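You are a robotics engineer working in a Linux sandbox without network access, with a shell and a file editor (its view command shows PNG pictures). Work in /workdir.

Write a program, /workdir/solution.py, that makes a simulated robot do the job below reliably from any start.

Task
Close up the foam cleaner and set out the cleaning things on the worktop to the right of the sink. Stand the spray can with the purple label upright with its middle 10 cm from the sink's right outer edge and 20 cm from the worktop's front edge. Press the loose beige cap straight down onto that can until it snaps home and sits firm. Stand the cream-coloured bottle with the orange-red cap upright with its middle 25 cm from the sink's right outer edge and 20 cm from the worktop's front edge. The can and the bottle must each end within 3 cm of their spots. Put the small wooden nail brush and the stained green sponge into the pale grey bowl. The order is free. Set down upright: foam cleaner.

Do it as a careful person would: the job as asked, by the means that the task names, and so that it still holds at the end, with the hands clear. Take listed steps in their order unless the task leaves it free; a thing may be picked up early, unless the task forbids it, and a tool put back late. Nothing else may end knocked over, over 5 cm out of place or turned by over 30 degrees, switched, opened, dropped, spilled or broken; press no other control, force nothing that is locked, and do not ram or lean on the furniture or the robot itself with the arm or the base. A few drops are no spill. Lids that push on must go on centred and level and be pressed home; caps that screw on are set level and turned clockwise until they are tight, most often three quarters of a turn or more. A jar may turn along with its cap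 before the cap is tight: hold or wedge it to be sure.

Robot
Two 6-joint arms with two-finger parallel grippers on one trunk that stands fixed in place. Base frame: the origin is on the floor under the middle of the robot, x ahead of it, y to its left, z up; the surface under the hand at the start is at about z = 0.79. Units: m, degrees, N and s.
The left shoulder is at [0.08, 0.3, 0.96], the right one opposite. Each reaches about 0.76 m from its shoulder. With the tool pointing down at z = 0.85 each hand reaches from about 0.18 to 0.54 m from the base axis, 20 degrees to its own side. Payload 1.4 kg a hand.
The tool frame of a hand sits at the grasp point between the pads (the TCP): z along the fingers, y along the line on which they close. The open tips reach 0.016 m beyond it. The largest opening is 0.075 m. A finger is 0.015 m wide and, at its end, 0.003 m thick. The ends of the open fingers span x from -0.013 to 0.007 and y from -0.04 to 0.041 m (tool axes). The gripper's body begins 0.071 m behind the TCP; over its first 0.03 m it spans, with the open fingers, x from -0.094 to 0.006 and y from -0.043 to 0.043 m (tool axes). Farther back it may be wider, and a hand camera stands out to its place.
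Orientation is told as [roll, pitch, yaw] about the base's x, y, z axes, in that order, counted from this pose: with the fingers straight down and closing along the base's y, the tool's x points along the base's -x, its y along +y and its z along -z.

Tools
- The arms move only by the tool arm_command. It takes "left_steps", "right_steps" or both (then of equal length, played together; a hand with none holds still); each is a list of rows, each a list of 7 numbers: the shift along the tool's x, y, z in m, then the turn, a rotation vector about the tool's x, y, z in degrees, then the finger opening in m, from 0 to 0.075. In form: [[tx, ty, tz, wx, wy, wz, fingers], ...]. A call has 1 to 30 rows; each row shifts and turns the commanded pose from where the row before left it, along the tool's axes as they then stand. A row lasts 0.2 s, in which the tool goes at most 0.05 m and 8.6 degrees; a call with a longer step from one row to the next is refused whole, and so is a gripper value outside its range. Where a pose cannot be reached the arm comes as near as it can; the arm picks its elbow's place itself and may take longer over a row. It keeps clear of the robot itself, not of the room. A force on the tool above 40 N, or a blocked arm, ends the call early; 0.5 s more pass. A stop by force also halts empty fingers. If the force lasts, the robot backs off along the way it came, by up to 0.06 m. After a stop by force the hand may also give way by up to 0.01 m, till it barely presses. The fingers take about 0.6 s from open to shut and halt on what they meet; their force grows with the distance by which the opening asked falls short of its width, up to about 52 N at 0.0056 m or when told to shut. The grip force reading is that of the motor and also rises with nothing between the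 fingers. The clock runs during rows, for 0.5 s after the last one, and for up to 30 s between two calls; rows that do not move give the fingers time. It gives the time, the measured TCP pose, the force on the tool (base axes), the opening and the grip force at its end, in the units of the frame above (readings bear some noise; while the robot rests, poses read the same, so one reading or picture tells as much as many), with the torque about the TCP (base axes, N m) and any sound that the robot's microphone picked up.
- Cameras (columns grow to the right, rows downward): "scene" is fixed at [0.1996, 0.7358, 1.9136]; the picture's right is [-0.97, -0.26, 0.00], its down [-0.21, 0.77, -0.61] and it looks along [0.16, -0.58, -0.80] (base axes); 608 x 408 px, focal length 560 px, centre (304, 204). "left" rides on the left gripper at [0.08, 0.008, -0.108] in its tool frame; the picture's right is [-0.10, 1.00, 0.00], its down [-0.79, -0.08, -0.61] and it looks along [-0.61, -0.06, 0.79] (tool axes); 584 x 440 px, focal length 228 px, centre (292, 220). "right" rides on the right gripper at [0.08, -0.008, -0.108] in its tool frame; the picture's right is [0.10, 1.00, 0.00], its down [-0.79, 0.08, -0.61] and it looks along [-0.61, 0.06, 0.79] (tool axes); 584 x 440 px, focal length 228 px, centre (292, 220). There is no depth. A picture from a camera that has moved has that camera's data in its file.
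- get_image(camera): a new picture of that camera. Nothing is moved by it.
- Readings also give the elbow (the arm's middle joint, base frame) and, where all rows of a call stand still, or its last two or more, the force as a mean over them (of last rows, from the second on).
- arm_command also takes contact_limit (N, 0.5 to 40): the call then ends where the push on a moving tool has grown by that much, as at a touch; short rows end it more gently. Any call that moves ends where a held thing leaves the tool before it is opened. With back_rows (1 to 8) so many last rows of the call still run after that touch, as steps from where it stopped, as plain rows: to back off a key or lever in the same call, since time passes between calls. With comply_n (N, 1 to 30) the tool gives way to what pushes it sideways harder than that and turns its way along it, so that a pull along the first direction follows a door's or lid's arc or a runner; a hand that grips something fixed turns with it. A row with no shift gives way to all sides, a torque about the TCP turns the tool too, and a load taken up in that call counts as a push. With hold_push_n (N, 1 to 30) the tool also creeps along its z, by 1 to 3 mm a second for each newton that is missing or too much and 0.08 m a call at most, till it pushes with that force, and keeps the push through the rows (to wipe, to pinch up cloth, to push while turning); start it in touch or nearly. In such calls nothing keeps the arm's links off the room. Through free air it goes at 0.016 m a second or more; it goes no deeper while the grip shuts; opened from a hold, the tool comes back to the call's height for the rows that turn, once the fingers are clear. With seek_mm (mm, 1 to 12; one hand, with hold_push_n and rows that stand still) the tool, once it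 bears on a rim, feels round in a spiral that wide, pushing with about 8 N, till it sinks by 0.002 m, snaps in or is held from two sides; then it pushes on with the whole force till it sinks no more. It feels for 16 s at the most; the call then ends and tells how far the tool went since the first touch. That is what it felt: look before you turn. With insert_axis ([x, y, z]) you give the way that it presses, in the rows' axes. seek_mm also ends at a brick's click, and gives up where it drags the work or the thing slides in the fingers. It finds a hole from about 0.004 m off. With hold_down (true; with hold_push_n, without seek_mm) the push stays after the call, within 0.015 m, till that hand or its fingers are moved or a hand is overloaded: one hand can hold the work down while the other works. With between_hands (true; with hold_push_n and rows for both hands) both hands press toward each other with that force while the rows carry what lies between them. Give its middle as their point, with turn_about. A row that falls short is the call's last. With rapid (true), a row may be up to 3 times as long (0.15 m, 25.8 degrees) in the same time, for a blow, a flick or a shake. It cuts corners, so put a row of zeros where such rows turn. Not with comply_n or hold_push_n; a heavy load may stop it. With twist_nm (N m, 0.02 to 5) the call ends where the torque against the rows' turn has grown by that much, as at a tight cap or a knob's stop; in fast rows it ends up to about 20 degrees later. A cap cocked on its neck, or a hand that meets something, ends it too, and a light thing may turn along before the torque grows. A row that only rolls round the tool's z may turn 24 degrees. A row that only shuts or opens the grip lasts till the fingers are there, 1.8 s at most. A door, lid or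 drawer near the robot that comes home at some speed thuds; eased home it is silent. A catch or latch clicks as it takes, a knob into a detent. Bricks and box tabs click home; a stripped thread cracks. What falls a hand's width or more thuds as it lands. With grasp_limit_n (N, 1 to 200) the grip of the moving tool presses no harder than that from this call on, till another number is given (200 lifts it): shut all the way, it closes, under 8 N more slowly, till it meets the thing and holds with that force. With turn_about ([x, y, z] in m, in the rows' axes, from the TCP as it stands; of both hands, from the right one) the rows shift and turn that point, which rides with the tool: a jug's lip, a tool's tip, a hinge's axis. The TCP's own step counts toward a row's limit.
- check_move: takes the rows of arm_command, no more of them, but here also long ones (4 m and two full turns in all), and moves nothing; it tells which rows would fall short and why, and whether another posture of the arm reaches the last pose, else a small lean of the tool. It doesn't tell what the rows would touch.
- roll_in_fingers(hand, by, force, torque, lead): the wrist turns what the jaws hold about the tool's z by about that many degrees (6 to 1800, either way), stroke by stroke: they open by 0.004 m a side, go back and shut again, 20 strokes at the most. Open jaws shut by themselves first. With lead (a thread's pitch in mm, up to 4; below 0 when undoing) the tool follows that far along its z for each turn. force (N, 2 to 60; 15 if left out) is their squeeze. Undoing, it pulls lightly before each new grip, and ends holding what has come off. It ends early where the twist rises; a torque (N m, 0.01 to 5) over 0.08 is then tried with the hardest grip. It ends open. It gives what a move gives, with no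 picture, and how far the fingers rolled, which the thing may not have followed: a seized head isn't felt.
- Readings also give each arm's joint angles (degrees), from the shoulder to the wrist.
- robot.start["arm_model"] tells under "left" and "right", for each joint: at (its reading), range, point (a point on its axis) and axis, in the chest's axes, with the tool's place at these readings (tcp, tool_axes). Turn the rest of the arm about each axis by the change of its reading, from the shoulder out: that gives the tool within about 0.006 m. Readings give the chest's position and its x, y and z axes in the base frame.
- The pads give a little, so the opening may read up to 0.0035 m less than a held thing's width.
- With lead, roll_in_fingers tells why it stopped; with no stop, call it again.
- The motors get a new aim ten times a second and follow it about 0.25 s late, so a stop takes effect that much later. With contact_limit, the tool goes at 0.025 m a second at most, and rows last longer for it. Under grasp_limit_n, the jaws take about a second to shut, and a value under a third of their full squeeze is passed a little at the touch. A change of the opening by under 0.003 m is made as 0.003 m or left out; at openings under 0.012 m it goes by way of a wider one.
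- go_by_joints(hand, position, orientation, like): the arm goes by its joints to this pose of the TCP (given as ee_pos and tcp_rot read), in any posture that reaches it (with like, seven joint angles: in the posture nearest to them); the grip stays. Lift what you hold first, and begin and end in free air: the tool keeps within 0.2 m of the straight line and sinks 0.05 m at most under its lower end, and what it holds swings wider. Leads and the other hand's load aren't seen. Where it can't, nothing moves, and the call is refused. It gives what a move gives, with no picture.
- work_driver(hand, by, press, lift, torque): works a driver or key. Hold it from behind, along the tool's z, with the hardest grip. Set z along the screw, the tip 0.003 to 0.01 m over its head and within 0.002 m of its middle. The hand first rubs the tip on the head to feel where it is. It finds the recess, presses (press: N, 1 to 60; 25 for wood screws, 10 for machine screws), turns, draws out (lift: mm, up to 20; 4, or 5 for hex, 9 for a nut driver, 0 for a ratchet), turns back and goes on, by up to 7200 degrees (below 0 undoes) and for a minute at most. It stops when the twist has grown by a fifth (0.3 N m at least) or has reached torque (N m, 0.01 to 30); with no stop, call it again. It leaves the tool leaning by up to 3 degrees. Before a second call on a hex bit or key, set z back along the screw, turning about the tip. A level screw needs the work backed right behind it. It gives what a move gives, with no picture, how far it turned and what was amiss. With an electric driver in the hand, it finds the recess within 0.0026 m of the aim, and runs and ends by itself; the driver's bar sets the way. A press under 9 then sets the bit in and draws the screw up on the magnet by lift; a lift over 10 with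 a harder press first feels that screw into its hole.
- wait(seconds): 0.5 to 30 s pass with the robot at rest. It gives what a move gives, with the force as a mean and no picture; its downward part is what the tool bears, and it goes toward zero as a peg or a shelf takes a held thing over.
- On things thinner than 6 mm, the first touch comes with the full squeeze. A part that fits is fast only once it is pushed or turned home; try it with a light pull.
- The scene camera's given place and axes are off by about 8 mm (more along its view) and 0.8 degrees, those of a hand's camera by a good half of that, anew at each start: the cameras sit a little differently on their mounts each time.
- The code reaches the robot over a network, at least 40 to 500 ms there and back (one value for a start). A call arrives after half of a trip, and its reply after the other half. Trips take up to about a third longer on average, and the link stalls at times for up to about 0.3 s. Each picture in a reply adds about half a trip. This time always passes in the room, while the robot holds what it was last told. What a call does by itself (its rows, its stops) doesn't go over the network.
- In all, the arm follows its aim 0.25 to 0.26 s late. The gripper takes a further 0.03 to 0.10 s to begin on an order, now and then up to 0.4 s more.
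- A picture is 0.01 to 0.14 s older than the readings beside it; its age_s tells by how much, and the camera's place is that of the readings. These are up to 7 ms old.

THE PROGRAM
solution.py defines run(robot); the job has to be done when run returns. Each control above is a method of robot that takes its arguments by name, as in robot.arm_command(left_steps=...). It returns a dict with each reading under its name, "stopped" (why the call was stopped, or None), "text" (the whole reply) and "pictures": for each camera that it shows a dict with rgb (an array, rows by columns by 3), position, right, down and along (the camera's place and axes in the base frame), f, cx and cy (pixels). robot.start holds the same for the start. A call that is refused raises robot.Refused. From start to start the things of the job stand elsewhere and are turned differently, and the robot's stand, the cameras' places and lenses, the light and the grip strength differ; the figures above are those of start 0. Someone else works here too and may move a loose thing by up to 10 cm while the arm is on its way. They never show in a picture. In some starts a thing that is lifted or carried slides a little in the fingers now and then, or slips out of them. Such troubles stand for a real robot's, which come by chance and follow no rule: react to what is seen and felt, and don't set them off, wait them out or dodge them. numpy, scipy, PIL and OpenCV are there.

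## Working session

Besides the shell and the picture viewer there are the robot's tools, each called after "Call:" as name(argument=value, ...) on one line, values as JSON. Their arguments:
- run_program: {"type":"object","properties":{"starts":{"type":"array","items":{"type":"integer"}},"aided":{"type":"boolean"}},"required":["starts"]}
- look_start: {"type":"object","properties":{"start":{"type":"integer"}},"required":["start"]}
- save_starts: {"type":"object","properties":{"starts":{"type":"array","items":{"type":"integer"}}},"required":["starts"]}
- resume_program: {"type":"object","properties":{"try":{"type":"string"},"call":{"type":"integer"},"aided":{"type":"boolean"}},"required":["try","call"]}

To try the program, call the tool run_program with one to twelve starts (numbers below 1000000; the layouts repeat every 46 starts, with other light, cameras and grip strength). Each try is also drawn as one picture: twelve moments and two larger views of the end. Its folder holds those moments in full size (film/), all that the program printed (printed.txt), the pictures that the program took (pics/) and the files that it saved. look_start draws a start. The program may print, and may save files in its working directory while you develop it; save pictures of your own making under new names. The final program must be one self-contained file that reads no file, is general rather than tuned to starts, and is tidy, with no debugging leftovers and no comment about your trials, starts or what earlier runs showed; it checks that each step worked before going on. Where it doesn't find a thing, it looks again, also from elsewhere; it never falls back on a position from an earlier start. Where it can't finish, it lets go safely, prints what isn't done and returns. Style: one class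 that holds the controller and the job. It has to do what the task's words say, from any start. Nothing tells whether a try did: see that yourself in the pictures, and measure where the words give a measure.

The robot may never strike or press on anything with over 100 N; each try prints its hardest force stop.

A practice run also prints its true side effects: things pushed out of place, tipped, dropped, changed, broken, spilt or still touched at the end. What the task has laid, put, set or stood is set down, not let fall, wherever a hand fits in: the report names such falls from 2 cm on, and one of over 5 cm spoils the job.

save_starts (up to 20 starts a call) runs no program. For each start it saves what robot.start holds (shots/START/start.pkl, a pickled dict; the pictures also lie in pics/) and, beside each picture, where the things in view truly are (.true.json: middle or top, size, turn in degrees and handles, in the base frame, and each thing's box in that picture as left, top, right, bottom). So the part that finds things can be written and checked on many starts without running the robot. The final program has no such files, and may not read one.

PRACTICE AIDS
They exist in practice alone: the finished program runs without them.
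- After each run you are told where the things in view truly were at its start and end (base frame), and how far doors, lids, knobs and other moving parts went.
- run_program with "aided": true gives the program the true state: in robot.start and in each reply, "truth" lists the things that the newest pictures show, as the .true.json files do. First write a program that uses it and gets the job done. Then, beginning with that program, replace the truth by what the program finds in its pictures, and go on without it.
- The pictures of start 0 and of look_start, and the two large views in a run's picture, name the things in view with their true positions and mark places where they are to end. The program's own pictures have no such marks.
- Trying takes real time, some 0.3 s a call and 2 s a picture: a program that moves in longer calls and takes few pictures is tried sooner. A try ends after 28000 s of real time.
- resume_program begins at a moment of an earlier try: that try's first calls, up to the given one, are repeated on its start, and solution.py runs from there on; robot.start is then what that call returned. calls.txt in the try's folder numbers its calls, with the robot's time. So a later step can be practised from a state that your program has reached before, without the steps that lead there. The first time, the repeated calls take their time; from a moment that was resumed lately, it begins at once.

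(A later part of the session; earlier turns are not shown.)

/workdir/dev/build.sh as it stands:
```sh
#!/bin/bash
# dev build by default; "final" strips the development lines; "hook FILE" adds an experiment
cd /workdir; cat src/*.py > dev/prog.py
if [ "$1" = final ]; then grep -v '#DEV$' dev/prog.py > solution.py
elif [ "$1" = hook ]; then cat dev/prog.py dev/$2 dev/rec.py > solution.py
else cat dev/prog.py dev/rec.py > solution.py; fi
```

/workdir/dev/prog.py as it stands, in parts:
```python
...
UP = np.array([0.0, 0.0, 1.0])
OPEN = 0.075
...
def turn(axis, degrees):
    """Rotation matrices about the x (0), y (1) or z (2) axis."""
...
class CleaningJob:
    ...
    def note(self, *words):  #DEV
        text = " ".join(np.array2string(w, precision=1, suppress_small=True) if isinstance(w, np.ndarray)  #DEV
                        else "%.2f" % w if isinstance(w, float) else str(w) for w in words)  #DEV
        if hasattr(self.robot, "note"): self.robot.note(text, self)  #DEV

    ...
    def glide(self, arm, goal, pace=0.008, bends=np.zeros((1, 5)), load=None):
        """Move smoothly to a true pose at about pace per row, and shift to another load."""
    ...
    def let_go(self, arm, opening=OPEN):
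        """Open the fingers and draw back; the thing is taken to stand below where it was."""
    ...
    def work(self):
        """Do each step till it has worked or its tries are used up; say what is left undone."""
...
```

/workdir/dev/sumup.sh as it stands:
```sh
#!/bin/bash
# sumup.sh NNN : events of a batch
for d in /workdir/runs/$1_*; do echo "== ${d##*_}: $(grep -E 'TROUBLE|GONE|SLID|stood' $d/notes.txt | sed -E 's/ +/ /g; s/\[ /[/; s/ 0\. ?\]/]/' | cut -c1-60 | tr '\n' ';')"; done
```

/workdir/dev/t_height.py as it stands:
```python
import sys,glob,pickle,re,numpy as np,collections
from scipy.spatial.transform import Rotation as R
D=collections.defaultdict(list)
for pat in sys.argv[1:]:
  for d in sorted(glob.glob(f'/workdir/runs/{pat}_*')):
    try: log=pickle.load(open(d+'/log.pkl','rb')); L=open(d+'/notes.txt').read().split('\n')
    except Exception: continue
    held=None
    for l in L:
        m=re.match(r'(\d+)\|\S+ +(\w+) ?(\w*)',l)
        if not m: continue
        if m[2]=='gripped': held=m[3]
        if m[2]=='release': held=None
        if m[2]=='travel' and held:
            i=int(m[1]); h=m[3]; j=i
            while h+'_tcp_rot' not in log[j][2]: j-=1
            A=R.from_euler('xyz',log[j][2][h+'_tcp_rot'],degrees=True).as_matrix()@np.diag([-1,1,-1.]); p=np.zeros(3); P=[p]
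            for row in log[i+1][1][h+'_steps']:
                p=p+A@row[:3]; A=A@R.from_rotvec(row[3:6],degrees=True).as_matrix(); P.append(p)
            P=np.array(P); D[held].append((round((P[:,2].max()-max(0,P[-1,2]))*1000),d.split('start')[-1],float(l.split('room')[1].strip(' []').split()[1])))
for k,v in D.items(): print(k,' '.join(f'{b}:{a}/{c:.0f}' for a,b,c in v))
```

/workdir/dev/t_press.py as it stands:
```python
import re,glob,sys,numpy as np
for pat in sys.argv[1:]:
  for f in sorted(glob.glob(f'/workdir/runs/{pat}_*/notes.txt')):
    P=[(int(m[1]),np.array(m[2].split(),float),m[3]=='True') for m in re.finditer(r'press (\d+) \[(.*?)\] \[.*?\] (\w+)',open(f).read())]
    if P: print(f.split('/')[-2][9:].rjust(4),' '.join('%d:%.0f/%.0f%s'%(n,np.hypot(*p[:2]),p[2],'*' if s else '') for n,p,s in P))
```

Call:
run_program(starts=[102,103,104,105,106,107,108,109,187,193])

```text
start 102: the program ran to its end; ended at 320 s after 184 calls; force stops 0; side effects: none; picture: runs/026_start102/film.png
truly, at the start (base frame, m): foam cleaner can middle [0.556, -0.067, 0.865], turned -49.0 degrees; sink-side worktop top [0.44, -0.11, 0.79], turned -90.0 degrees; cream cleaner bottle middle [0.737, -0.011, 0.911], turned -98.0 degrees; nail brush middle [0.392, -0.326, 0.807], turned 95.0 degrees; cleaning bowl middle [0.494, -0.524, 0.824], turned 174.0 degrees; old scouring sponge middle [0.35, -0.2, 0.808]; used sediment cartridge middle [0.456, 0.3, 0.729], turned -89.0 degrees; used granular carbon cartridge middle [0.488, 0.245, 0.726], turned -90.0 degrees; used sediment cartridge middle [0.464, 0.157, 0.727], turned -90.0 degrees; used carbon block cartridge middle [0.527, 0.185, 0.725], turned -80.0 degrees; dish cloth middle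 [0.598, 0.411, 0.745], its own corners [[0.54, 0.448, 0.755], [0.653, 0.445, 0.754], [0.654, 0.4, 0.657], [0.542, 0.392, 0.657]], 25% lying open; foam can cap middle [0.35, -0.03, 0.813], turned -90.0 degrees; foam can button middle [0.556, -0.067, 0.951], slid to -0.0 (shut 0.0, open 0.003); chopstick middle [0.65, -0.125, 0.905], turned -90.0 degrees; chopstick middle [0.664, -0.126, 0.905], turned -90.0 degrees; chopstick middle [0.678, -0.127, 0.904], turned -90.0 degrees
truly, at the end (base frame, m): foam cleaner can middle [0.469, -0.045, 0.865], turned -39.0 degrees; cream cleaner bottle middle [0.476, -0.194, 0.911], turned -107.0 degrees; nail brush middle [0.49, -0.525, 0.825], turned 104.0 degrees; cleaning bowl middle [0.494, -0.524, 0.824], turned 174.0 degrees; old scouring sponge middle [0.508, -0.521, 0.858]; cream cleaner bottle cap middle [0.476, -0.194, 1.026], turned -107.0 degrees
truly, parts that move: foam can button slides from 0 (shut) to 3 (open) mm: -0 at the start, -0 to -0 on the way, -0 at the end; tank cupboard door turns from 0 (shut) to 110 (open) degrees: 0 at the start, 0 to 0 on the way, 0 at the end; drinking tap lever turns from 0 (shut) to 90 (open) degrees: 90 at the start, 90 to 90 on the way, 90 at the end

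start 103: the program ran to its end; ended at 308 s after 179 calls; force stops 0; side effects: none; picture: runs/026_start103/film.png
truly, at the start (base frame, m): foam cleaner can middle [0.568, -0.061, 0.865], turned -56.0 degrees; sink-side worktop top [0.44, -0.11, 0.79], turned -90.0 degrees; cream cleaner bottle middle [0.737, -0.011, 0.911], turned -98.0 degrees; nail brush middle [0.396, -0.499, 0.807], turned 174.0 degrees; cleaning bowl middle [0.438, -0.384, 0.824], turned 87.0 degrees; old scouring sponge middle [0.35, -0.2, 0.808]; used sediment cartridge middle [0.456, 0.3, 0.729], turned -89.0 degrees; used granular carbon cartridge middle [0.488, 0.245, 0.726], turned -90.0 degrees; used sediment cartridge middle [0.464, 0.157, 0.727], turned -90.0 degrees; used carbon block cartridge middle [0.527, 0.185, 0.725], turned -80.0 degrees; dish cloth middle [0.598, 0.411, 0.745], its own corners [[0.54, 0.448, 0.755], [0.653, 0.445, 0.754], [0.654, 0.4, 0.657], [0.542, 0.392, 0.657]], 25% lying open; foam can cap middle [0.35, -0.03, 0.813], turned -90.0 degrees; foam can button middle [0.568, -0.061, 0.951], slid to -0.0 (shut 0.0, open 0.003); chopstick middle [0.65, -0.125, 0.905], turned -90.0 degrees; chopstick middle [0.664, -0.126, 0.905], turned -90.0 degrees; chopstick middle [0.678, -0.127, 0.904], turned -90.0 degrees
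truly, at the end (base frame, m): foam cleaner can middle [0.472, -0.04, 0.865], turned -37.0 degrees; sink-side worktop top [0.44, -0.11, 0.79], turned -90.0 degrees; cream cleaner bottle middle [0.47, -0.191, 0.911], turned -108.0 degrees; nail brush middle [0.441, -0.396, 0.826], turned 170.0 degrees; cleaning bowl middle [0.44, -0.391, 0.824], turned 96.0 degrees; old scouring sponge middle [0.442, -0.376, 0.858]; cream cleaner bottle cap middle [0.47, -0.191, 1.026], turned -108.0 degrees; used sediment cartridge middle [0.456, 0.3, 0.729], turned -89.0 degrees
truly, parts that move: foam can button slides from 0 (shut) to 3 (open) mm: -0 at the start, -0 to -0 on the way, -0 at the end; drinking tap lever turns from 0 (shut) to 90 (open) degrees: 90 at the start, 90 to 90 on the way, 90 at the end

start 104: the program ran to its end; ended at 306 s after 166 calls; force stops 0; side effects: none; picture: runs/026_start104/film.png
truly, at the start (base frame, m): foam cleaner can middle [0.517, 0.078, 0.865], turned -163.0 degrees; sink-side worktop top [0.39, -0.01, 0.79], turned -90.0 degrees; cream cleaner bottle middle [0.687, 0.089, 0.911], turned -98.0 degrees; nail brush middle [0.369, -0.202, 0.807], turned 77.0 degrees; cleaning bowl middle [0.437, -0.404, 0.824], turned -76.0 degrees; old scouring sponge middle [0.3, -0.1, 0.808]; used sediment cartridge middle [0.414, 0.257, 0.727], turned -90.0 degrees; used granular carbon cartridge middle [0.438, 0.345, 0.726], turned -90.0 degrees; used carbon block cartridge middle [0.477, 0.285, 0.725], turned -80.0 degrees; used sediment cartridge middle [0.406, 0.4, 0.729], turned -89.0 degrees; foam can cap middle [0.3, 0.07, 0.813], turned -90.0 degrees; foam can button middle [0.517, 0.078, 0.951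], slid to -0.0 (shut 0.0, open 0.003); dish cloth middle [0.548, 0.511, 0.745], its own corners [[0.49, 0.548, 0.755], [0.603, 0.545, 0.754], [0.604, 0.5, 0.657], [0.492, 0.492, 0.657]], 25% lying open; top drawer middle [0.439, -0.472, 0.627], slid to 0.0 (shut 0.0, open 0.4); pre-filter housing middle [0.72, -0.31, 0.928], turned -90.0 degrees; drinking tap lever middle [0.701, 0.193, 0.829], turned to 90.0 degrees (shut 0.0, open 90.0)
truly, at the end (base frame, m): foam cleaner can middle [0.422, 0.058, 0.865], turned -162.0 degrees; sink-side worktop top [0.39, -0.01, 0.79], turned -90.0 degrees; cream cleaner bottle middle [0.421, -0.087, 0.911], turned -102.0 degrees; nail brush middle [0.431, -0.402, 0.826], turned 71.0 degrees; cleaning bowl middle [0.437, -0.404, 0.824], turned -76.0 degrees; old scouring sponge middle [0.456, -0.411, 0.856]; used granular carbon cartridge middle [0.438, 0.345, 0.726], turned -90.0 degrees; bottle brush middle [0.35, -0.9, 0.822], turned -90.0 degrees
truly, parts that move: foam can button slides from 0 (shut) to 3 (open) mm: -0 at the start, -0 to -0 on the way, -0 at the end; top drawer slides from 0 (shut) to 400 (open) mm: 0 at the start, 0 to 0 on the way, 0 at the end; drinking tap lever turns from 0 (shut) to 90 (open) degrees: 90 at the start, 90 to 90 on the way, 90 at the end; mixer lever turns from 0 (shut) to 28 (open) degrees: 0 at the start, 0 to 0 on the way, 0 at the end; middle drawer slides from 0 (shut) to 400 (open) mm: 0 at the start, 0 to 0 on the way, 0 at the end

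start 105: the program ran to its end; ended at 341 s after 182 calls; force stops 0; side effects: none; picture: runs/026_start105/film.png
truly, at the start (base frame, m): foam cleaner can middle [0.628, 0.064, 0.865], turned 10.0 degrees; sink-side worktop top [0.44, -0.06, 0.79], turned -90.0 degrees; cream cleaner bottle middle [0.737, 0.039, 0.911], turned -98.0 degrees; nail brush middle [0.31, -0.409, 0.807], turned 145.0 degrees; cleaning bowl middle [0.507, -0.4, 0.824], turned 16.0 degrees; old scouring sponge middle [0.35, -0.15, 0.808]; used sediment cartridge middle [0.456, 0.35, 0.729], turned -89.0 degrees; used granular carbon cartridge middle [0.488, 0.295, 0.726], turned -90.0 degrees; used sediment cartridge middle [0.464, 0.207, 0.727], turned -90.0 degrees; used carbon block cartridge middle [0.527, 0.235, 0.725], turned -80.0 degrees; dish cloth middle [0.598, 0.461, 0.745], its own corners [[0.54, 0.498, 0.755], [0.653, 0.495, 0.754], [0.654, 0.45, 0.657], [0.542, 0.442, 0.657]], 25% lying open; foam can cap middle [0.35, 0.02, 0.813], turned -90.0 degrees; chopstick middle [0.65, -0.075, 0.905], turned -90.0 degrees; foam can button middle [0.628, 0.064, 0.951], slid to -0.0 (shut 0.0, open 0.003); chopstick middle [0.664, -0.076, 0.905], turned -90.0 degrees; mixer heat knob middle [0.715, 0.446, 0.846], turned to -0.0 degrees (shut 0.0, open 96.0)
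truly, at the end (base frame, m): foam cleaner can middle [0.468, 0.003, 0.865], turned 23.0 degrees; cream cleaner bottle middle [0.47, -0.14, 0.911], turned -103.0 degrees; nail brush middle [0.503, -0.406, 0.826], turned 152.0 degrees; cleaning bowl middle [0.507, -0.4, 0.824], turned 16.0 degrees; old scouring sponge middle [0.515, -0.387, 0.86]; used sediment cartridge middle [0.456, 0.35, 0.729], turned -89.0 degrees
truly, parts that move: foam can button slides from 0 (shut) to 3 (open) mm: -0 at the start, -0 to -0 on the way, -0 at the end; mixer heat knob turns from 0 (shut) to 96 (open) degrees: -0 at the start, -0 to -0 on the way, -0 at the end; top drawer slides from 0 (shut) to 400 (open) mm: 0 at the start, 0 to 0 on the way, 0 at the end; middle drawer slides from 0 (shut) to 400 (open) mm: 0 at the start, 0 to 0 on the way, 0 at the end; drinking tap lever turns from 0 (shut) to 90 (open) degrees: 90 at the start, 90 to 90 on the way, 90 at the end

start 106: the program ran to its end; ended at 332 s after 184 calls; force stops 0; side effects: none; picture: runs/026_start106/film.png
truly, at the start (base frame, m): foam cleaner can middle [0.531, 0.17, 0.865], turned -82.0 degrees; sink-side worktop top [0.39, 0.09, 0.79], turned -90.0 degrees; cream cleaner bottle middle [0.687, 0.189, 0.911], turned -98.0 degrees; nail brush middle [0.281, -0.151, 0.807], turned -102.0 degrees; cleaning bowl middle [0.493, -0.32, 0.824], turned 0.0 degrees; old scouring sponge middle [0.3, 0.0, 0.808]; used sediment cartridge middle [0.414, 0.357, 0.727], turned -90.0 degrees; foam can cap middle [0.3, 0.17, 0.813], turned -90.0 degrees; foam can button middle [0.531, 0.17, 0.951], slid to -0.0 (shut 0.0, open 0.003); used carbon block cartridge middle [0.477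, 0.385, 0.725], turned -80.0 degrees; used granular carbon cartridge middle [0.438, 0.445, 0.726], turned -90.0 degrees; used sediment cartridge middle [0.406, 0.5, 0.729], turned -89.0 degrees; adjustable spanner middle [0.63, -0.43, 0.798], turned -78.0 degrees; chopstick holder middle [0.624, 0.101, 0.865], turned -94.0 degrees; chopstick middle [0.6, 0.075, 0.905], turned -90.0 degrees; drinking tap lever middle [0.701, 0.293, 0.829], turned to 90.0 degrees (shut 0.0, open 90.0)
truly, at the end (base frame, m): foam cleaner can middle [0.421, 0.157, 0.865], turned -81.0 degrees; cream cleaner bottle middle [0.419, 0.012, 0.911], turned -95.0 degrees; nail brush middle [0.485, -0.319, 0.826], turned -100.0 degrees; cleaning bowl middle [0.493, -0.32, 0.824], turned 0.0 degrees; old scouring sponge middle [0.511, -0.326, 0.855]; bottle brush middle [0.35, -0.8, 0.822], turned -90.0 degrees; used sediment cartridge middle [0.414, 0.357, 0.727], turned -90.0 degrees; used carbon block cartridge middle [0.477, 0.385, 0.725], turned -80.0 degrees; foam can cap middle [0.421, 0.157, 0.943], turned -92.0 degrees
truly, parts that move: foam can button slides from 0 (shut) to 3 (open) mm: -0 at the start, -0 to -0 on the way, -0 at the end; drinking tap lever turns from 0 (shut) to 90 (open) degrees: 90 at the start, 90 to 90 on the way, 90 at the end; top drawer slides from 0 (shut) to 400 (open) mm: 0 at the start, 0 to 0 on the way, 0 at the end
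A try to put the brush into the bowl has failed: stopped in row 15 (right hand): the held thing left the tool.

start 107: the program ran to its end; ended at 323 s after 166 calls; force stops 0; side effects: none; picture: runs/026_start107/film.png
truly, at the start (base frame, m): foam cleaner can middle [0.663, -0.017, 0.867], turned 179.0 degrees; sink-side worktop top [0.44, -0.16, 0.79], turned -90.0 degrees; cream cleaner bottle middle [0.737, -0.061, 0.911], turned -98.0 degrees; nail brush middle [0.419, -0.386, 0.807], turned -74.0 degrees; cleaning bowl middle [0.589, -0.438, 0.824], turned -27.0 degrees; old scouring sponge middle [0.35, -0.25, 0.808]; used sediment cartridge middle [0.456, 0.25, 0.729], turned -89.0 degrees; used granular carbon cartridge middle [0.488, 0.195, 0.726], turned -90.0 degrees; foam can cap middle [0.35, -0.08, 0.813], turned -90.0 degrees; dish cloth middle [0.598, 0.361, 0.745], its own corners [[0.54, 0.398, 0.755], [0.653, 0.395, 0.754], [0.654, 0.35, 0.657], [0.542, 0.342, 0.657]], 25% lying open; used sediment cartridge middle [0.464, 0.107, 0.727], turned -90.0 degrees; used carbon block cartridge middle [0.527, 0.135, 0.725], turned -80.0 degrees; chopstick middle [0.65, -0.175, 0.905], turned -90.0 degrees; chopstick middle [0.664, -0.176, 0.905], turned -90.0 degrees; chopstick middle [0.678, -0.177, 0.904], turned -90.0 degrees; chopstick holder middle [0.674, -0.149, 0.865], turned -94.0 degrees
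truly, at the end (base frame, m): foam cleaner can middle [0.467, -0.09, 0.865], turned -145.0 degrees; sink-side worktop top [0.44, -0.16, 0.79], turned -90.0 degrees; cream cleaner bottle middle [0.467, -0.24, 0.911], turned -96.0 degrees; nail brush middle [0.582, -0.44, 0.826], turned -48.0 degrees; cleaning bowl middle [0.589, -0.438, 0.824], turned -27.0 degrees; old scouring sponge middle [0.6, -0.428, 0.856]; cream cleaner bottle cap middle [0.467, -0.24, 1.026], turned -96.0 degrees
truly, parts that move: foam can button slides from 0 (shut) to 3 (open) mm: -0 at the start, -0 to -0 on the way, -0 at the end; mixer spout turns from 0 (shut) to 80 (open) degrees: 0 at the start, 0 to 0 on the way, 0 at the end; mixer lever turns from 0 (shut) to 28 (open) degrees: 0 at the start, 0 to 0 on the way, 0 at the end; tank cupboard door turns from 0 (shut) to 110 (open) degrees: 0 at the start, 0 to 0 on the way, 0 at the end; drinking tap lever turns from 0 (shut) to 90 (open) degrees: 90 at the start, 90 to 90 on the way, 90 at the end

start 108: the program ran to its end; ended at 327 s after 170 calls; force stops 0; side effects: none; picture: runs/026_start108/film.png
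truly, at the start (base frame, m): foam cleaner can middle [0.543, 0.078, 0.865], turned -53.0 degrees; sink-side worktop top [0.44, -0.06, 0.79], turned -90.0 degrees; cream cleaner bottle middle [0.737, 0.039, 0.911], turned -98.0 degrees; nail brush middle [0.398, -0.277, 0.807], turned 176.0 degrees; cleaning bowl middle [0.562, -0.327, 0.824], turned -14.0 degrees; old scouring sponge middle [0.35, -0.15, 0.808]; used sediment cartridge middle [0.456, 0.35, 0.729], turned -89.0 degrees; used granular carbon cartridge middle [0.488, 0.295, 0.726], turned -90.0 degrees; used sediment cartridge middle [0.464, 0.207, 0.727], turned -90.0 degrees; used carbon block cartridge middle [0.527, 0.235, 0.725], turned -80.0 degrees; foam can button middle [0.543, 0.078, 0.951], slid to -0.0 (shut 0.0, open 0.003); dish cloth middle [0.598, 0.461, 0.745], its own corners [[0.54, 0.498, 0.755], [0.653, 0.495, 0.754], [0.654, 0.45, 0.657], [0.542, 0.442, 0.657]], 25% lying open; foam can cap middle [0.35, 0.02, 0.813], turned -90.0 degrees; chopstick middle [0.65, -0.075, 0.905], turned -90.0 degrees; chopstick middle [0.664, -0.076, 0.905], turned -90.0 degrees; used filter membrane middle [0.587, 0.425, 0.622], turned -90.0 degrees
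truly, at the end (base frame, m): foam cleaner can middle [0.47, 0.01, 0.865], turned -52.0 degrees; cream cleaner bottle middle [0.474, -0.14, 0.911], turned -101.0 degrees; nail brush middle [0.561, -0.336, 0.826], turned -180.0 degrees; cleaning bowl middle [0.562, -0.327, 0.824], turned -14.0 degrees; old scouring sponge middle [0.561, -0.312, 0.856]
truly, parts that move: foam can button slides from 0 (shut) to 3 (open) mm: -0 at the start, -0 to -0 on the way, -0 at the end; tank cupboard door turns from 0 (shut) to 110 (open) degrees: 0 at the start, 0 to 0 on the way, 0 at the end; drinking tap lever turns from 0 (shut) to 90 (open) degrees: 90 at the start, 90 to 90 on the way, 90 at the end; mixer lever turns from 0 (shut) to 28 (open) degrees: 0 at the start, 0 to 0 on the way, 0 at the end

start 109: the program ran to its end; ended at 348 s after 174 calls; force stops 0; side effects: none; picture: runs/026_start109/film.png
truly, at the start (base frame, m): foam cleaner can middle [0.648, -0.042, 0.865], turned -117.0 degrees; sink-side worktop top [0.44, -0.16, 0.79], turned -90.0 degrees; cream cleaner bottle middle [0.737, -0.061, 0.911], turned -98.0 degrees; nail brush middle [0.346, -0.431, 0.807], turned -70.0 degrees; cleaning bowl middle [0.508, -0.496, 0.824], turned -104.0 degrees; old scouring sponge middle [0.35, -0.25, 0.808]; used sediment cartridge middle [0.456, 0.25, 0.729], turned -89.0 degrees; used granular carbon cartridge middle [0.488, 0.195, 0.726], turned -90.0 degrees; foam can cap middle [0.35, -0.08, 0.813], turned -90.0 degrees; dish cloth middle [0.598, 0.361, 0.745], its own corners [[0.54, 0.398, 0.755], [0.653, 0.395, 0.754], [0.654, 0.35, 0.657], [0.542, 0.342, 0.657]], 25% lying open; used sediment cartridge middle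 [0.464, 0.107, 0.727], turned -90.0 degrees; used carbon block cartridge middle [0.527, 0.135, 0.725], turned -80.0 degrees; chopstick middle [0.65, -0.175, 0.905], turned -90.0 degrees; chopstick middle [0.664, -0.176, 0.905], turned -90.0 degrees; chopstick middle [0.678, -0.177, 0.904], turned -90.0 degrees; chopstick holder middle [0.674, -0.149, 0.865], turned -94.0 degrees
truly, at the end (base frame, m): foam cleaner can middle [0.469, -0.09, 0.865], turned -154.0 degrees; sink-side worktop top [0.44, -0.16, 0.79], turned -90.0 degrees; cream cleaner bottle middle [0.474, -0.241, 0.911], turned -94.0 degrees; nail brush middle [0.501, -0.498, 0.826], turned -68.0 degrees; cleaning bowl middle [0.507, -0.497, 0.824], turned -101.0 degrees; old scouring sponge middle [0.52, -0.491, 0.858]; cream cleaner bottle cap middle [0.474, -0.241, 1.026], turned -94.0 degrees
truly, parts that move: foam can button slides from 0 (shut) to 3 (open) mm: -0 at the start, -0 to -0 on the way, -0 at the end; mixer spout turns from 0 (shut) to 80 (open) degrees: 0 at the start, 0 to 0 on the way, 0 at the end; top drawer slides from 0 (shut) to 400 (open) mm: 0 at the start, 0 to 0 on the way, 0 at the end; drinking tap lever turns from 0 (shut) to 90 (open) degrees: 90 at the start, 90 to 90 on the way, 90 at the end

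start 187: the program ran to its end; ended at 405 s after 217 calls; force stops 0; side effects: none; picture: runs/026_start187/film.png
truly, at the start (base frame, m): foam cleaner can middle [0.774, -0.174, 0.865], turned 126.0 degrees; sink-side worktop top [0.44, -0.16, 0.79], turned -90.0 degrees; cream cleaner bottle middle [0.737, -0.061, 0.911], turned -98.0 degrees; nail brush middle [0.371, -0.38, 0.807], turned 37.0 degrees; cleaning bowl middle [0.603, -0.442, 0.824], turned -111.0 degrees; old scouring sponge middle [0.35, -0.25, 0.808]; used sediment cartridge middle [0.456, 0.25, 0.729], turned -89.0 degrees; used granular carbon cartridge middle [0.488, 0.195, 0.726], turned -90.0 degrees; foam can cap middle [0.35, -0.08, 0.813], turned -90.0 degrees; dish cloth middle [0.598, 0.361, 0.745], its own corners [[0.54, 0.398, 0.755], [0.653, 0.395, 0.754], [0.654, 0.35, 0.657], [0.542, 0.342, 0.657]], 25% lying open; used sediment cartridge middle [0.464, 0.107, 0.727], turned -90.0 degrees; used carbon block cartridge middle [0.527, 0.135, 0.725], turned -80.0 degrees; chopstick middle [0.65, -0.175, 0.905], turned -90.0 degrees; chopstick middle [0.664, -0.176, 0.905], turned -90.0 degrees; chopstick middle [0.678, -0.177, 0.904], turned -90.0 degrees; chopstick holder middle [0.674, -0.149, 0.865], turned -94.0 degrees
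truly, at the end (base frame, m): foam cleaner can middle [0.47, -0.091, 0.865], turned 133.0 degrees; cream cleaner bottle middle [0.465, -0.239, 0.912], turned -95.0 degrees; nail brush middle [0.6, -0.449, 0.826], turned -18.0 degrees; cleaning bowl middle [0.603, -0.442, 0.824], turned -111.0 degrees; old scouring sponge middle [0.608, -0.428, 0.857]; cream cleaner bottle cap middle [0.465, -0.239, 1.027], turned -95.0 degrees
truly, parts that move: mixer lever turns from 0 (shut) to 28 (open) degrees: 0 at the start, 0 to 0 on the way, 0 at the end; mixer spout turns from 0 (shut) to 80 (open) degrees: 0 at the start, 0 to 0 on the way, 0 at the end; foam can button slides from 0 (shut) to 3 (open) mm: -0 at the start, -0 to -0 on the way, -0 at the end; top drawer slides from 0 (shut) to 400 (open) mm: 0 at the start, 0 to 0 on the way, 0 at the end; tank cupboard door turns from 0 (shut) to 110 (open) degrees: 0 at the start, 0 to 0 on the way, 0 at the end; drinking tap lever turns from 0 (shut) to 90 (open) degrees: 90 at the start, 90 to 90 on the way, 90 at the end

start 193: the program ran to its end; ended at 427 s after 221 calls; force stops 0; side effects: none; picture: runs/026_start193/film.png
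truly, at the start (base frame, m): foam cleaner can middle [0.786, -0.16, 0.865], turned -157.0 degrees; sink-side worktop top [0.44, -0.16, 0.79], turned -90.0 degrees; cream cleaner bottle middle [0.737, -0.061, 0.911], turned -98.0 degrees; nail brush middle [0.392, -0.4, 0.807], turned -111.0 degrees; cleaning bowl middle [0.57, -0.416, 0.824], turned 172.0 degrees; old scouring sponge middle [0.35, -0.25, 0.808]; used sediment cartridge middle [0.456, 0.25, 0.729], turned -89.0 degrees; used granular carbon cartridge middle [0.488, 0.195, 0.726], turned -90.0 degrees; foam can cap middle [0.35, -0.08, 0.813], turned -90.0 degrees; dish cloth middle [0.598, 0.361, 0.745], its own corners [[0.54, 0.398, 0.755], [0.653, 0.395, 0.754], [0.654, 0.35, 0.657], [0.542, 0.342, 0.657]], 25% lying open; used sediment cartridge middle [0.464, 0.107, 0.727], turned -90.0 degrees; used carbon block cartridge middle [0.527, 0.135, 0.725], turned -80.0 degrees; chopstick middle [0.65, -0.175, 0.905], turned -90.0 degrees; chopstick middle [0.664, -0.176, 0.905], turned -90.0 degrees; chopstick middle [0.678, -0.177, 0.904], turned -90.0 degrees; mixer lever middle [0.716, 0.312, 0.876], turned to 0.0 degrees (shut 0.0, open 28.0)
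truly, at the end (base frame, m): foam cleaner can middle [0.469, -0.091, 0.865], turned -136.0 degrees; sink-side worktop top [0.44, -0.16, 0.79], turned -90.0 degrees; cream cleaner bottle middle [0.467, -0.24, 0.911], turned -96.0 degrees; nail brush middle [0.566, -0.412, 0.826], turned -154.0 degrees; cleaning bowl middle [0.57, -0.416, 0.824], turned 172.0 degrees; old scouring sponge middle [0.579, -0.434, 0.856]; cream cleaner bottle cap middle [0.467, -0.24, 1.026], turned -96.0 degrees
truly, parts that move: mixer lever turns from 0 (shut) to 28 (open) degrees: 0 at the start, 0 to 0 on the way, 0 at the end; mixer spout turns from 0 (shut) to 80 (open) degrees: 0 at the start, 0 to 0 on the way, 0 at the end; foam can button slides from 0 (shut) to 3 (open) mm: -0 at the start, -0 to -0 on the way, -0 at the end; drinking tap lever turns from 0 (shut) to 90 (open) degrees: 90 at the start, 90 to 90 on the way, 90 at the end; top drawer slides from 0 (shut) to 400 (open) mm: 0 at the start, 0 to 0 on the way, 0 at the end; tank cupboard door turns from 0 (shut) to 110 (open) degrees: 0 at the start, 0 to 0 on the way, 0 at the end
```

```bash
cd /workdir; bash dev/sumup.sh 026; python3 dev/t_press.py 026; for d in runs/026_*; do echo "${d##*start}: $(grep -E 'cap off|cap level' $d/notes.txt | sed -E 's/^[0-9|]+ cap//; s/ +/ /g' | tr '\n' ';')"; done; python3 dev/t_height.py 026 | grep -E "bottle|holder"; grep -E "bottle" runs/026_start187/notes.txt | tail -7 | cut -c1-150
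```

```text
== start102: 110|31 stood can [-0. -4.];176|47 stood bottle [5.2 -3.9];
== start103: 96|31 stood can [1.7 0.1];171|47 stood bottle [-5.6 0.4];
== start104: 97|31 stood can [1.7 1.6];158|47 stood bottle [-4.2 5.5];
== start105: 102|31 stood can [0.4 -6.5];174|47 stood bottle [-2.9 1.];
== start106: 37|15 TROUBLE stopped in row 15 (right hand): the held thing;114|38 stood can [-0.2 0.3];176|54 stood bottle [1.5 2.5];
== start107: 96|31 stood can [0. 2.3];159|47 stood bottle [-3.2 0.2];
== start108: 102|31 stood can [0.8 0.7];162|47 stood bottle [1.4 0.9];
== start109: 105|35 stood can [0.5 -2.5];167|51 stood bottle [1.6 -0.8];
== start187: 125|39 stood can [2.7 0.4];210|60 stood bottle [-5.5 2.8];
== start193: 125|41 stood can [3.8 -0.6];214|62 stood bottle [-6.2 -3.1];
 102 3:1/0 7:1/2 11:1/2* 15:2/3*
 103 3:1/1* 7:2/2* 11:2/2* 15:2/3*
 104 3:2/1 7:2/1 11:3/1* 15:3/1*
 105 3:2/1 7:3/1 11:2/2* 15:2/2*
 106 3:1/-1 7:1/-1 11:1/-1* 15:1/-0*
 107 3:1/0* 7:1/0* 11:1/1* 15:2/1*
 108 3:2/1* 7:3/2* 11:3/3* 15:3/4*
 109 3:1/0* 7:2/1* 11:2/1* 15:2/1*
 187 3:3/0* 7:3/1* 11:4/1* 15:3/2*
 193 3:4/2 7:4/3 11:4/3* 15:4/4*
102:  level 120.30 askew 135.79; off [-0.6 -0. 0.4]; level 46.70 askew 45.14; level 46.70 askew 45.14;
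103:  level 128.15 askew 136.97; off [-2. -0.8 1.3]; level 47.36 askew 47.81; level 47.36 askew 47.81;
104:  level 99.77 askew 121.95; off [-0.9 0.3 0.6]; level 41.47 askew 36.99; level 41.47 askew 36.99;
105:  level 91.62 askew 111.81; off [-0.1 -0.2 0.4]; level 39.96 askew 34.95; level 39.96 askew 34.95;
106:  level 109.02 askew 138.41; off [-1.1 0.4 0.4]; level 46.00 askew 40.58; level 46.00 askew 40.58;
107:  level 90.65 askew 128.86; off [0.4 0.4 0. ]; level 48.72 askew 47.34; level 48.72 askew 47.34;
108:  level 132.03 askew 154.63; off [-1.3 0.7 1.3]; level 38.67 askew 36.15; level 38.67 askew 36.15;
109:  level 85.51 askew 122.27; off [-0.7 0.3 0.4]; level 48.40 askew 43.53; level 48.40 askew 43.53;
187:  off [0.8 0.4 0. ]; level 48.34 askew 47.91; level 48.34 askew 47.91;
193:  off [-1.4 0.3 0.4]; level 51.29 askew 50.34; level 51.29 askew 50.34;
bottle 102:48/4 103:49/8 104:15/7 105:41/7 106:9/10 107:37/4 108:68/4 109:44/11 187:40/3 193:49/-8
holder 187:0/10 187:0/7 193:3/11 193:40/10
199|57 gripped bottle 30.20 41.50
201|58 held bottle 30.20 [6.1 0.7 1.8] 12.40 0.21 slid [-0.1  0.1 11.2] 4.98 12.60 0.22
203|59 held bottle 30.20 [3.5 0.4 0.4] 13.69 0.24 slid [8.1 1.  0.4] 2.57 14.51 0.24
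206|59 release bottle [ 475.  -239.2  791.2] 0.83
210|60 recheck bottle [-10.5   1.    0. ] 0.37 0.93 1.34
210|60 stood bottle [-5.5  2.8  0. ]
214|62 recheck bottle [2.5 0.  0. ] 0.43 0.95 1.51
```

View /workdir/runs/026_start187/film.png

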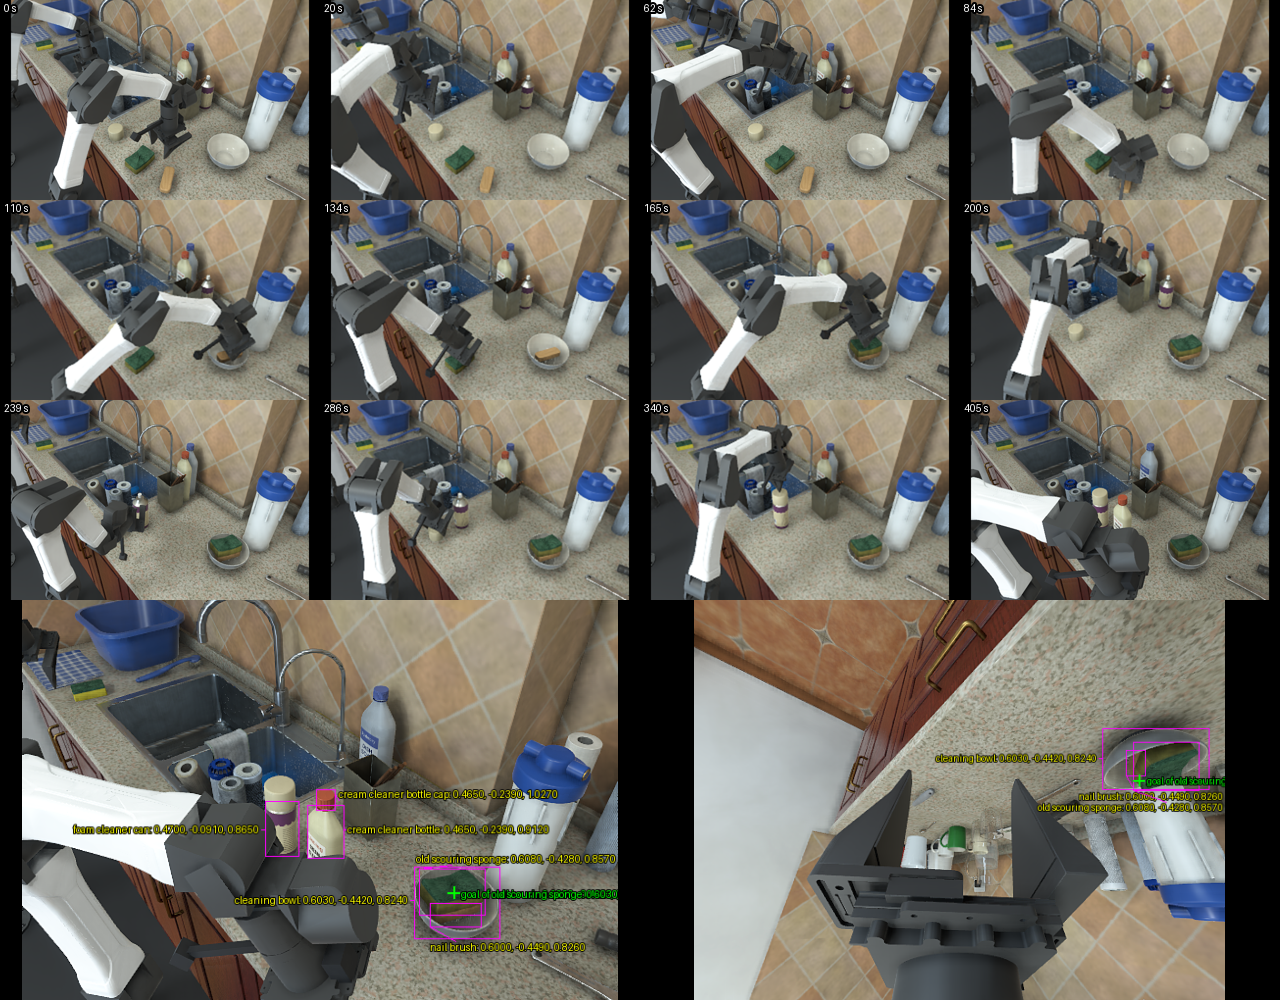

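```bash
cd /workdir; grep -B4 -A6 "gripped bottle" runs/026_start193/notes.txt | cut -c1-150; cat > dev/hook_askew.py <<'EOF'

# experiment: the cap is let go off centre once; only the can and the cap are done
class Askew(CleaningJob):
    done=False
    def set_down(self, arm, depth, opening=OPEN):
        if arm.held.name=='cap' and not self.done:
            self.done=True
            rng=np.random.default_rng(int(self.robot.start['pictures']['scene']['rgb'].sum())%100000)
            a=rng.uniform(0,360); self.note('OFFSET',float(a))
            self.glide(arm,(arm.goal[0]+0.008*UP,arm.goal[1])); self.glide(arm,(arm.goal[0]+0.011*turn(2,a)[:,0],arm.goal[1]))
            return self.let_go(arm)
        return super().set_down(arm,depth,opening)
    def open_steps(self):
        return {k:v for k,v in super().open_steps().items() if 'can' in k}
def run(robot):
    Askew(robot).work()
EOF
bash dev/build.sh hook hook_askew.py
```

```text
198|59   settle [-0.7 -0.3 -3.5 -0.   0.4  0.5]
199|59   settle [-0.5 -0.6 -3.4 -0.1  0.4  0.4]
200|59   settle [ 0.1 -1.6 -2.  -0.1  0.2 -0. ]
201|59   settle [ 0.6 -1.3  0.1 -0.   0.1 -0. ]
202|59 gripped bottle 30.70 42.00
203|59   lifted [ 2.  -2.1 -6.5] [-1.4, 0.2, -9.1]
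204|60 held bottle 30.70 [5.6 2.  0.1] 12.00 0.19 slid [-10.2  -3.4  19.3] 8.51 14.32 0.23
204|60 travel right [ 466. -239. 1032.] room [-7.6 -7.6 39. ]
206|61 held bottle 30.70 [5.7 2.  2.1] 13.12 0.21 slid [12.   4.4 18. ] 4.17 14.19 0.23
207|61   settle [ 2.4 -0.1  4.8 -0.  -0.5 -0. ]
208|61   settle [-0.2 -0.3 -1.1 -0.   0.  -0. ]
```

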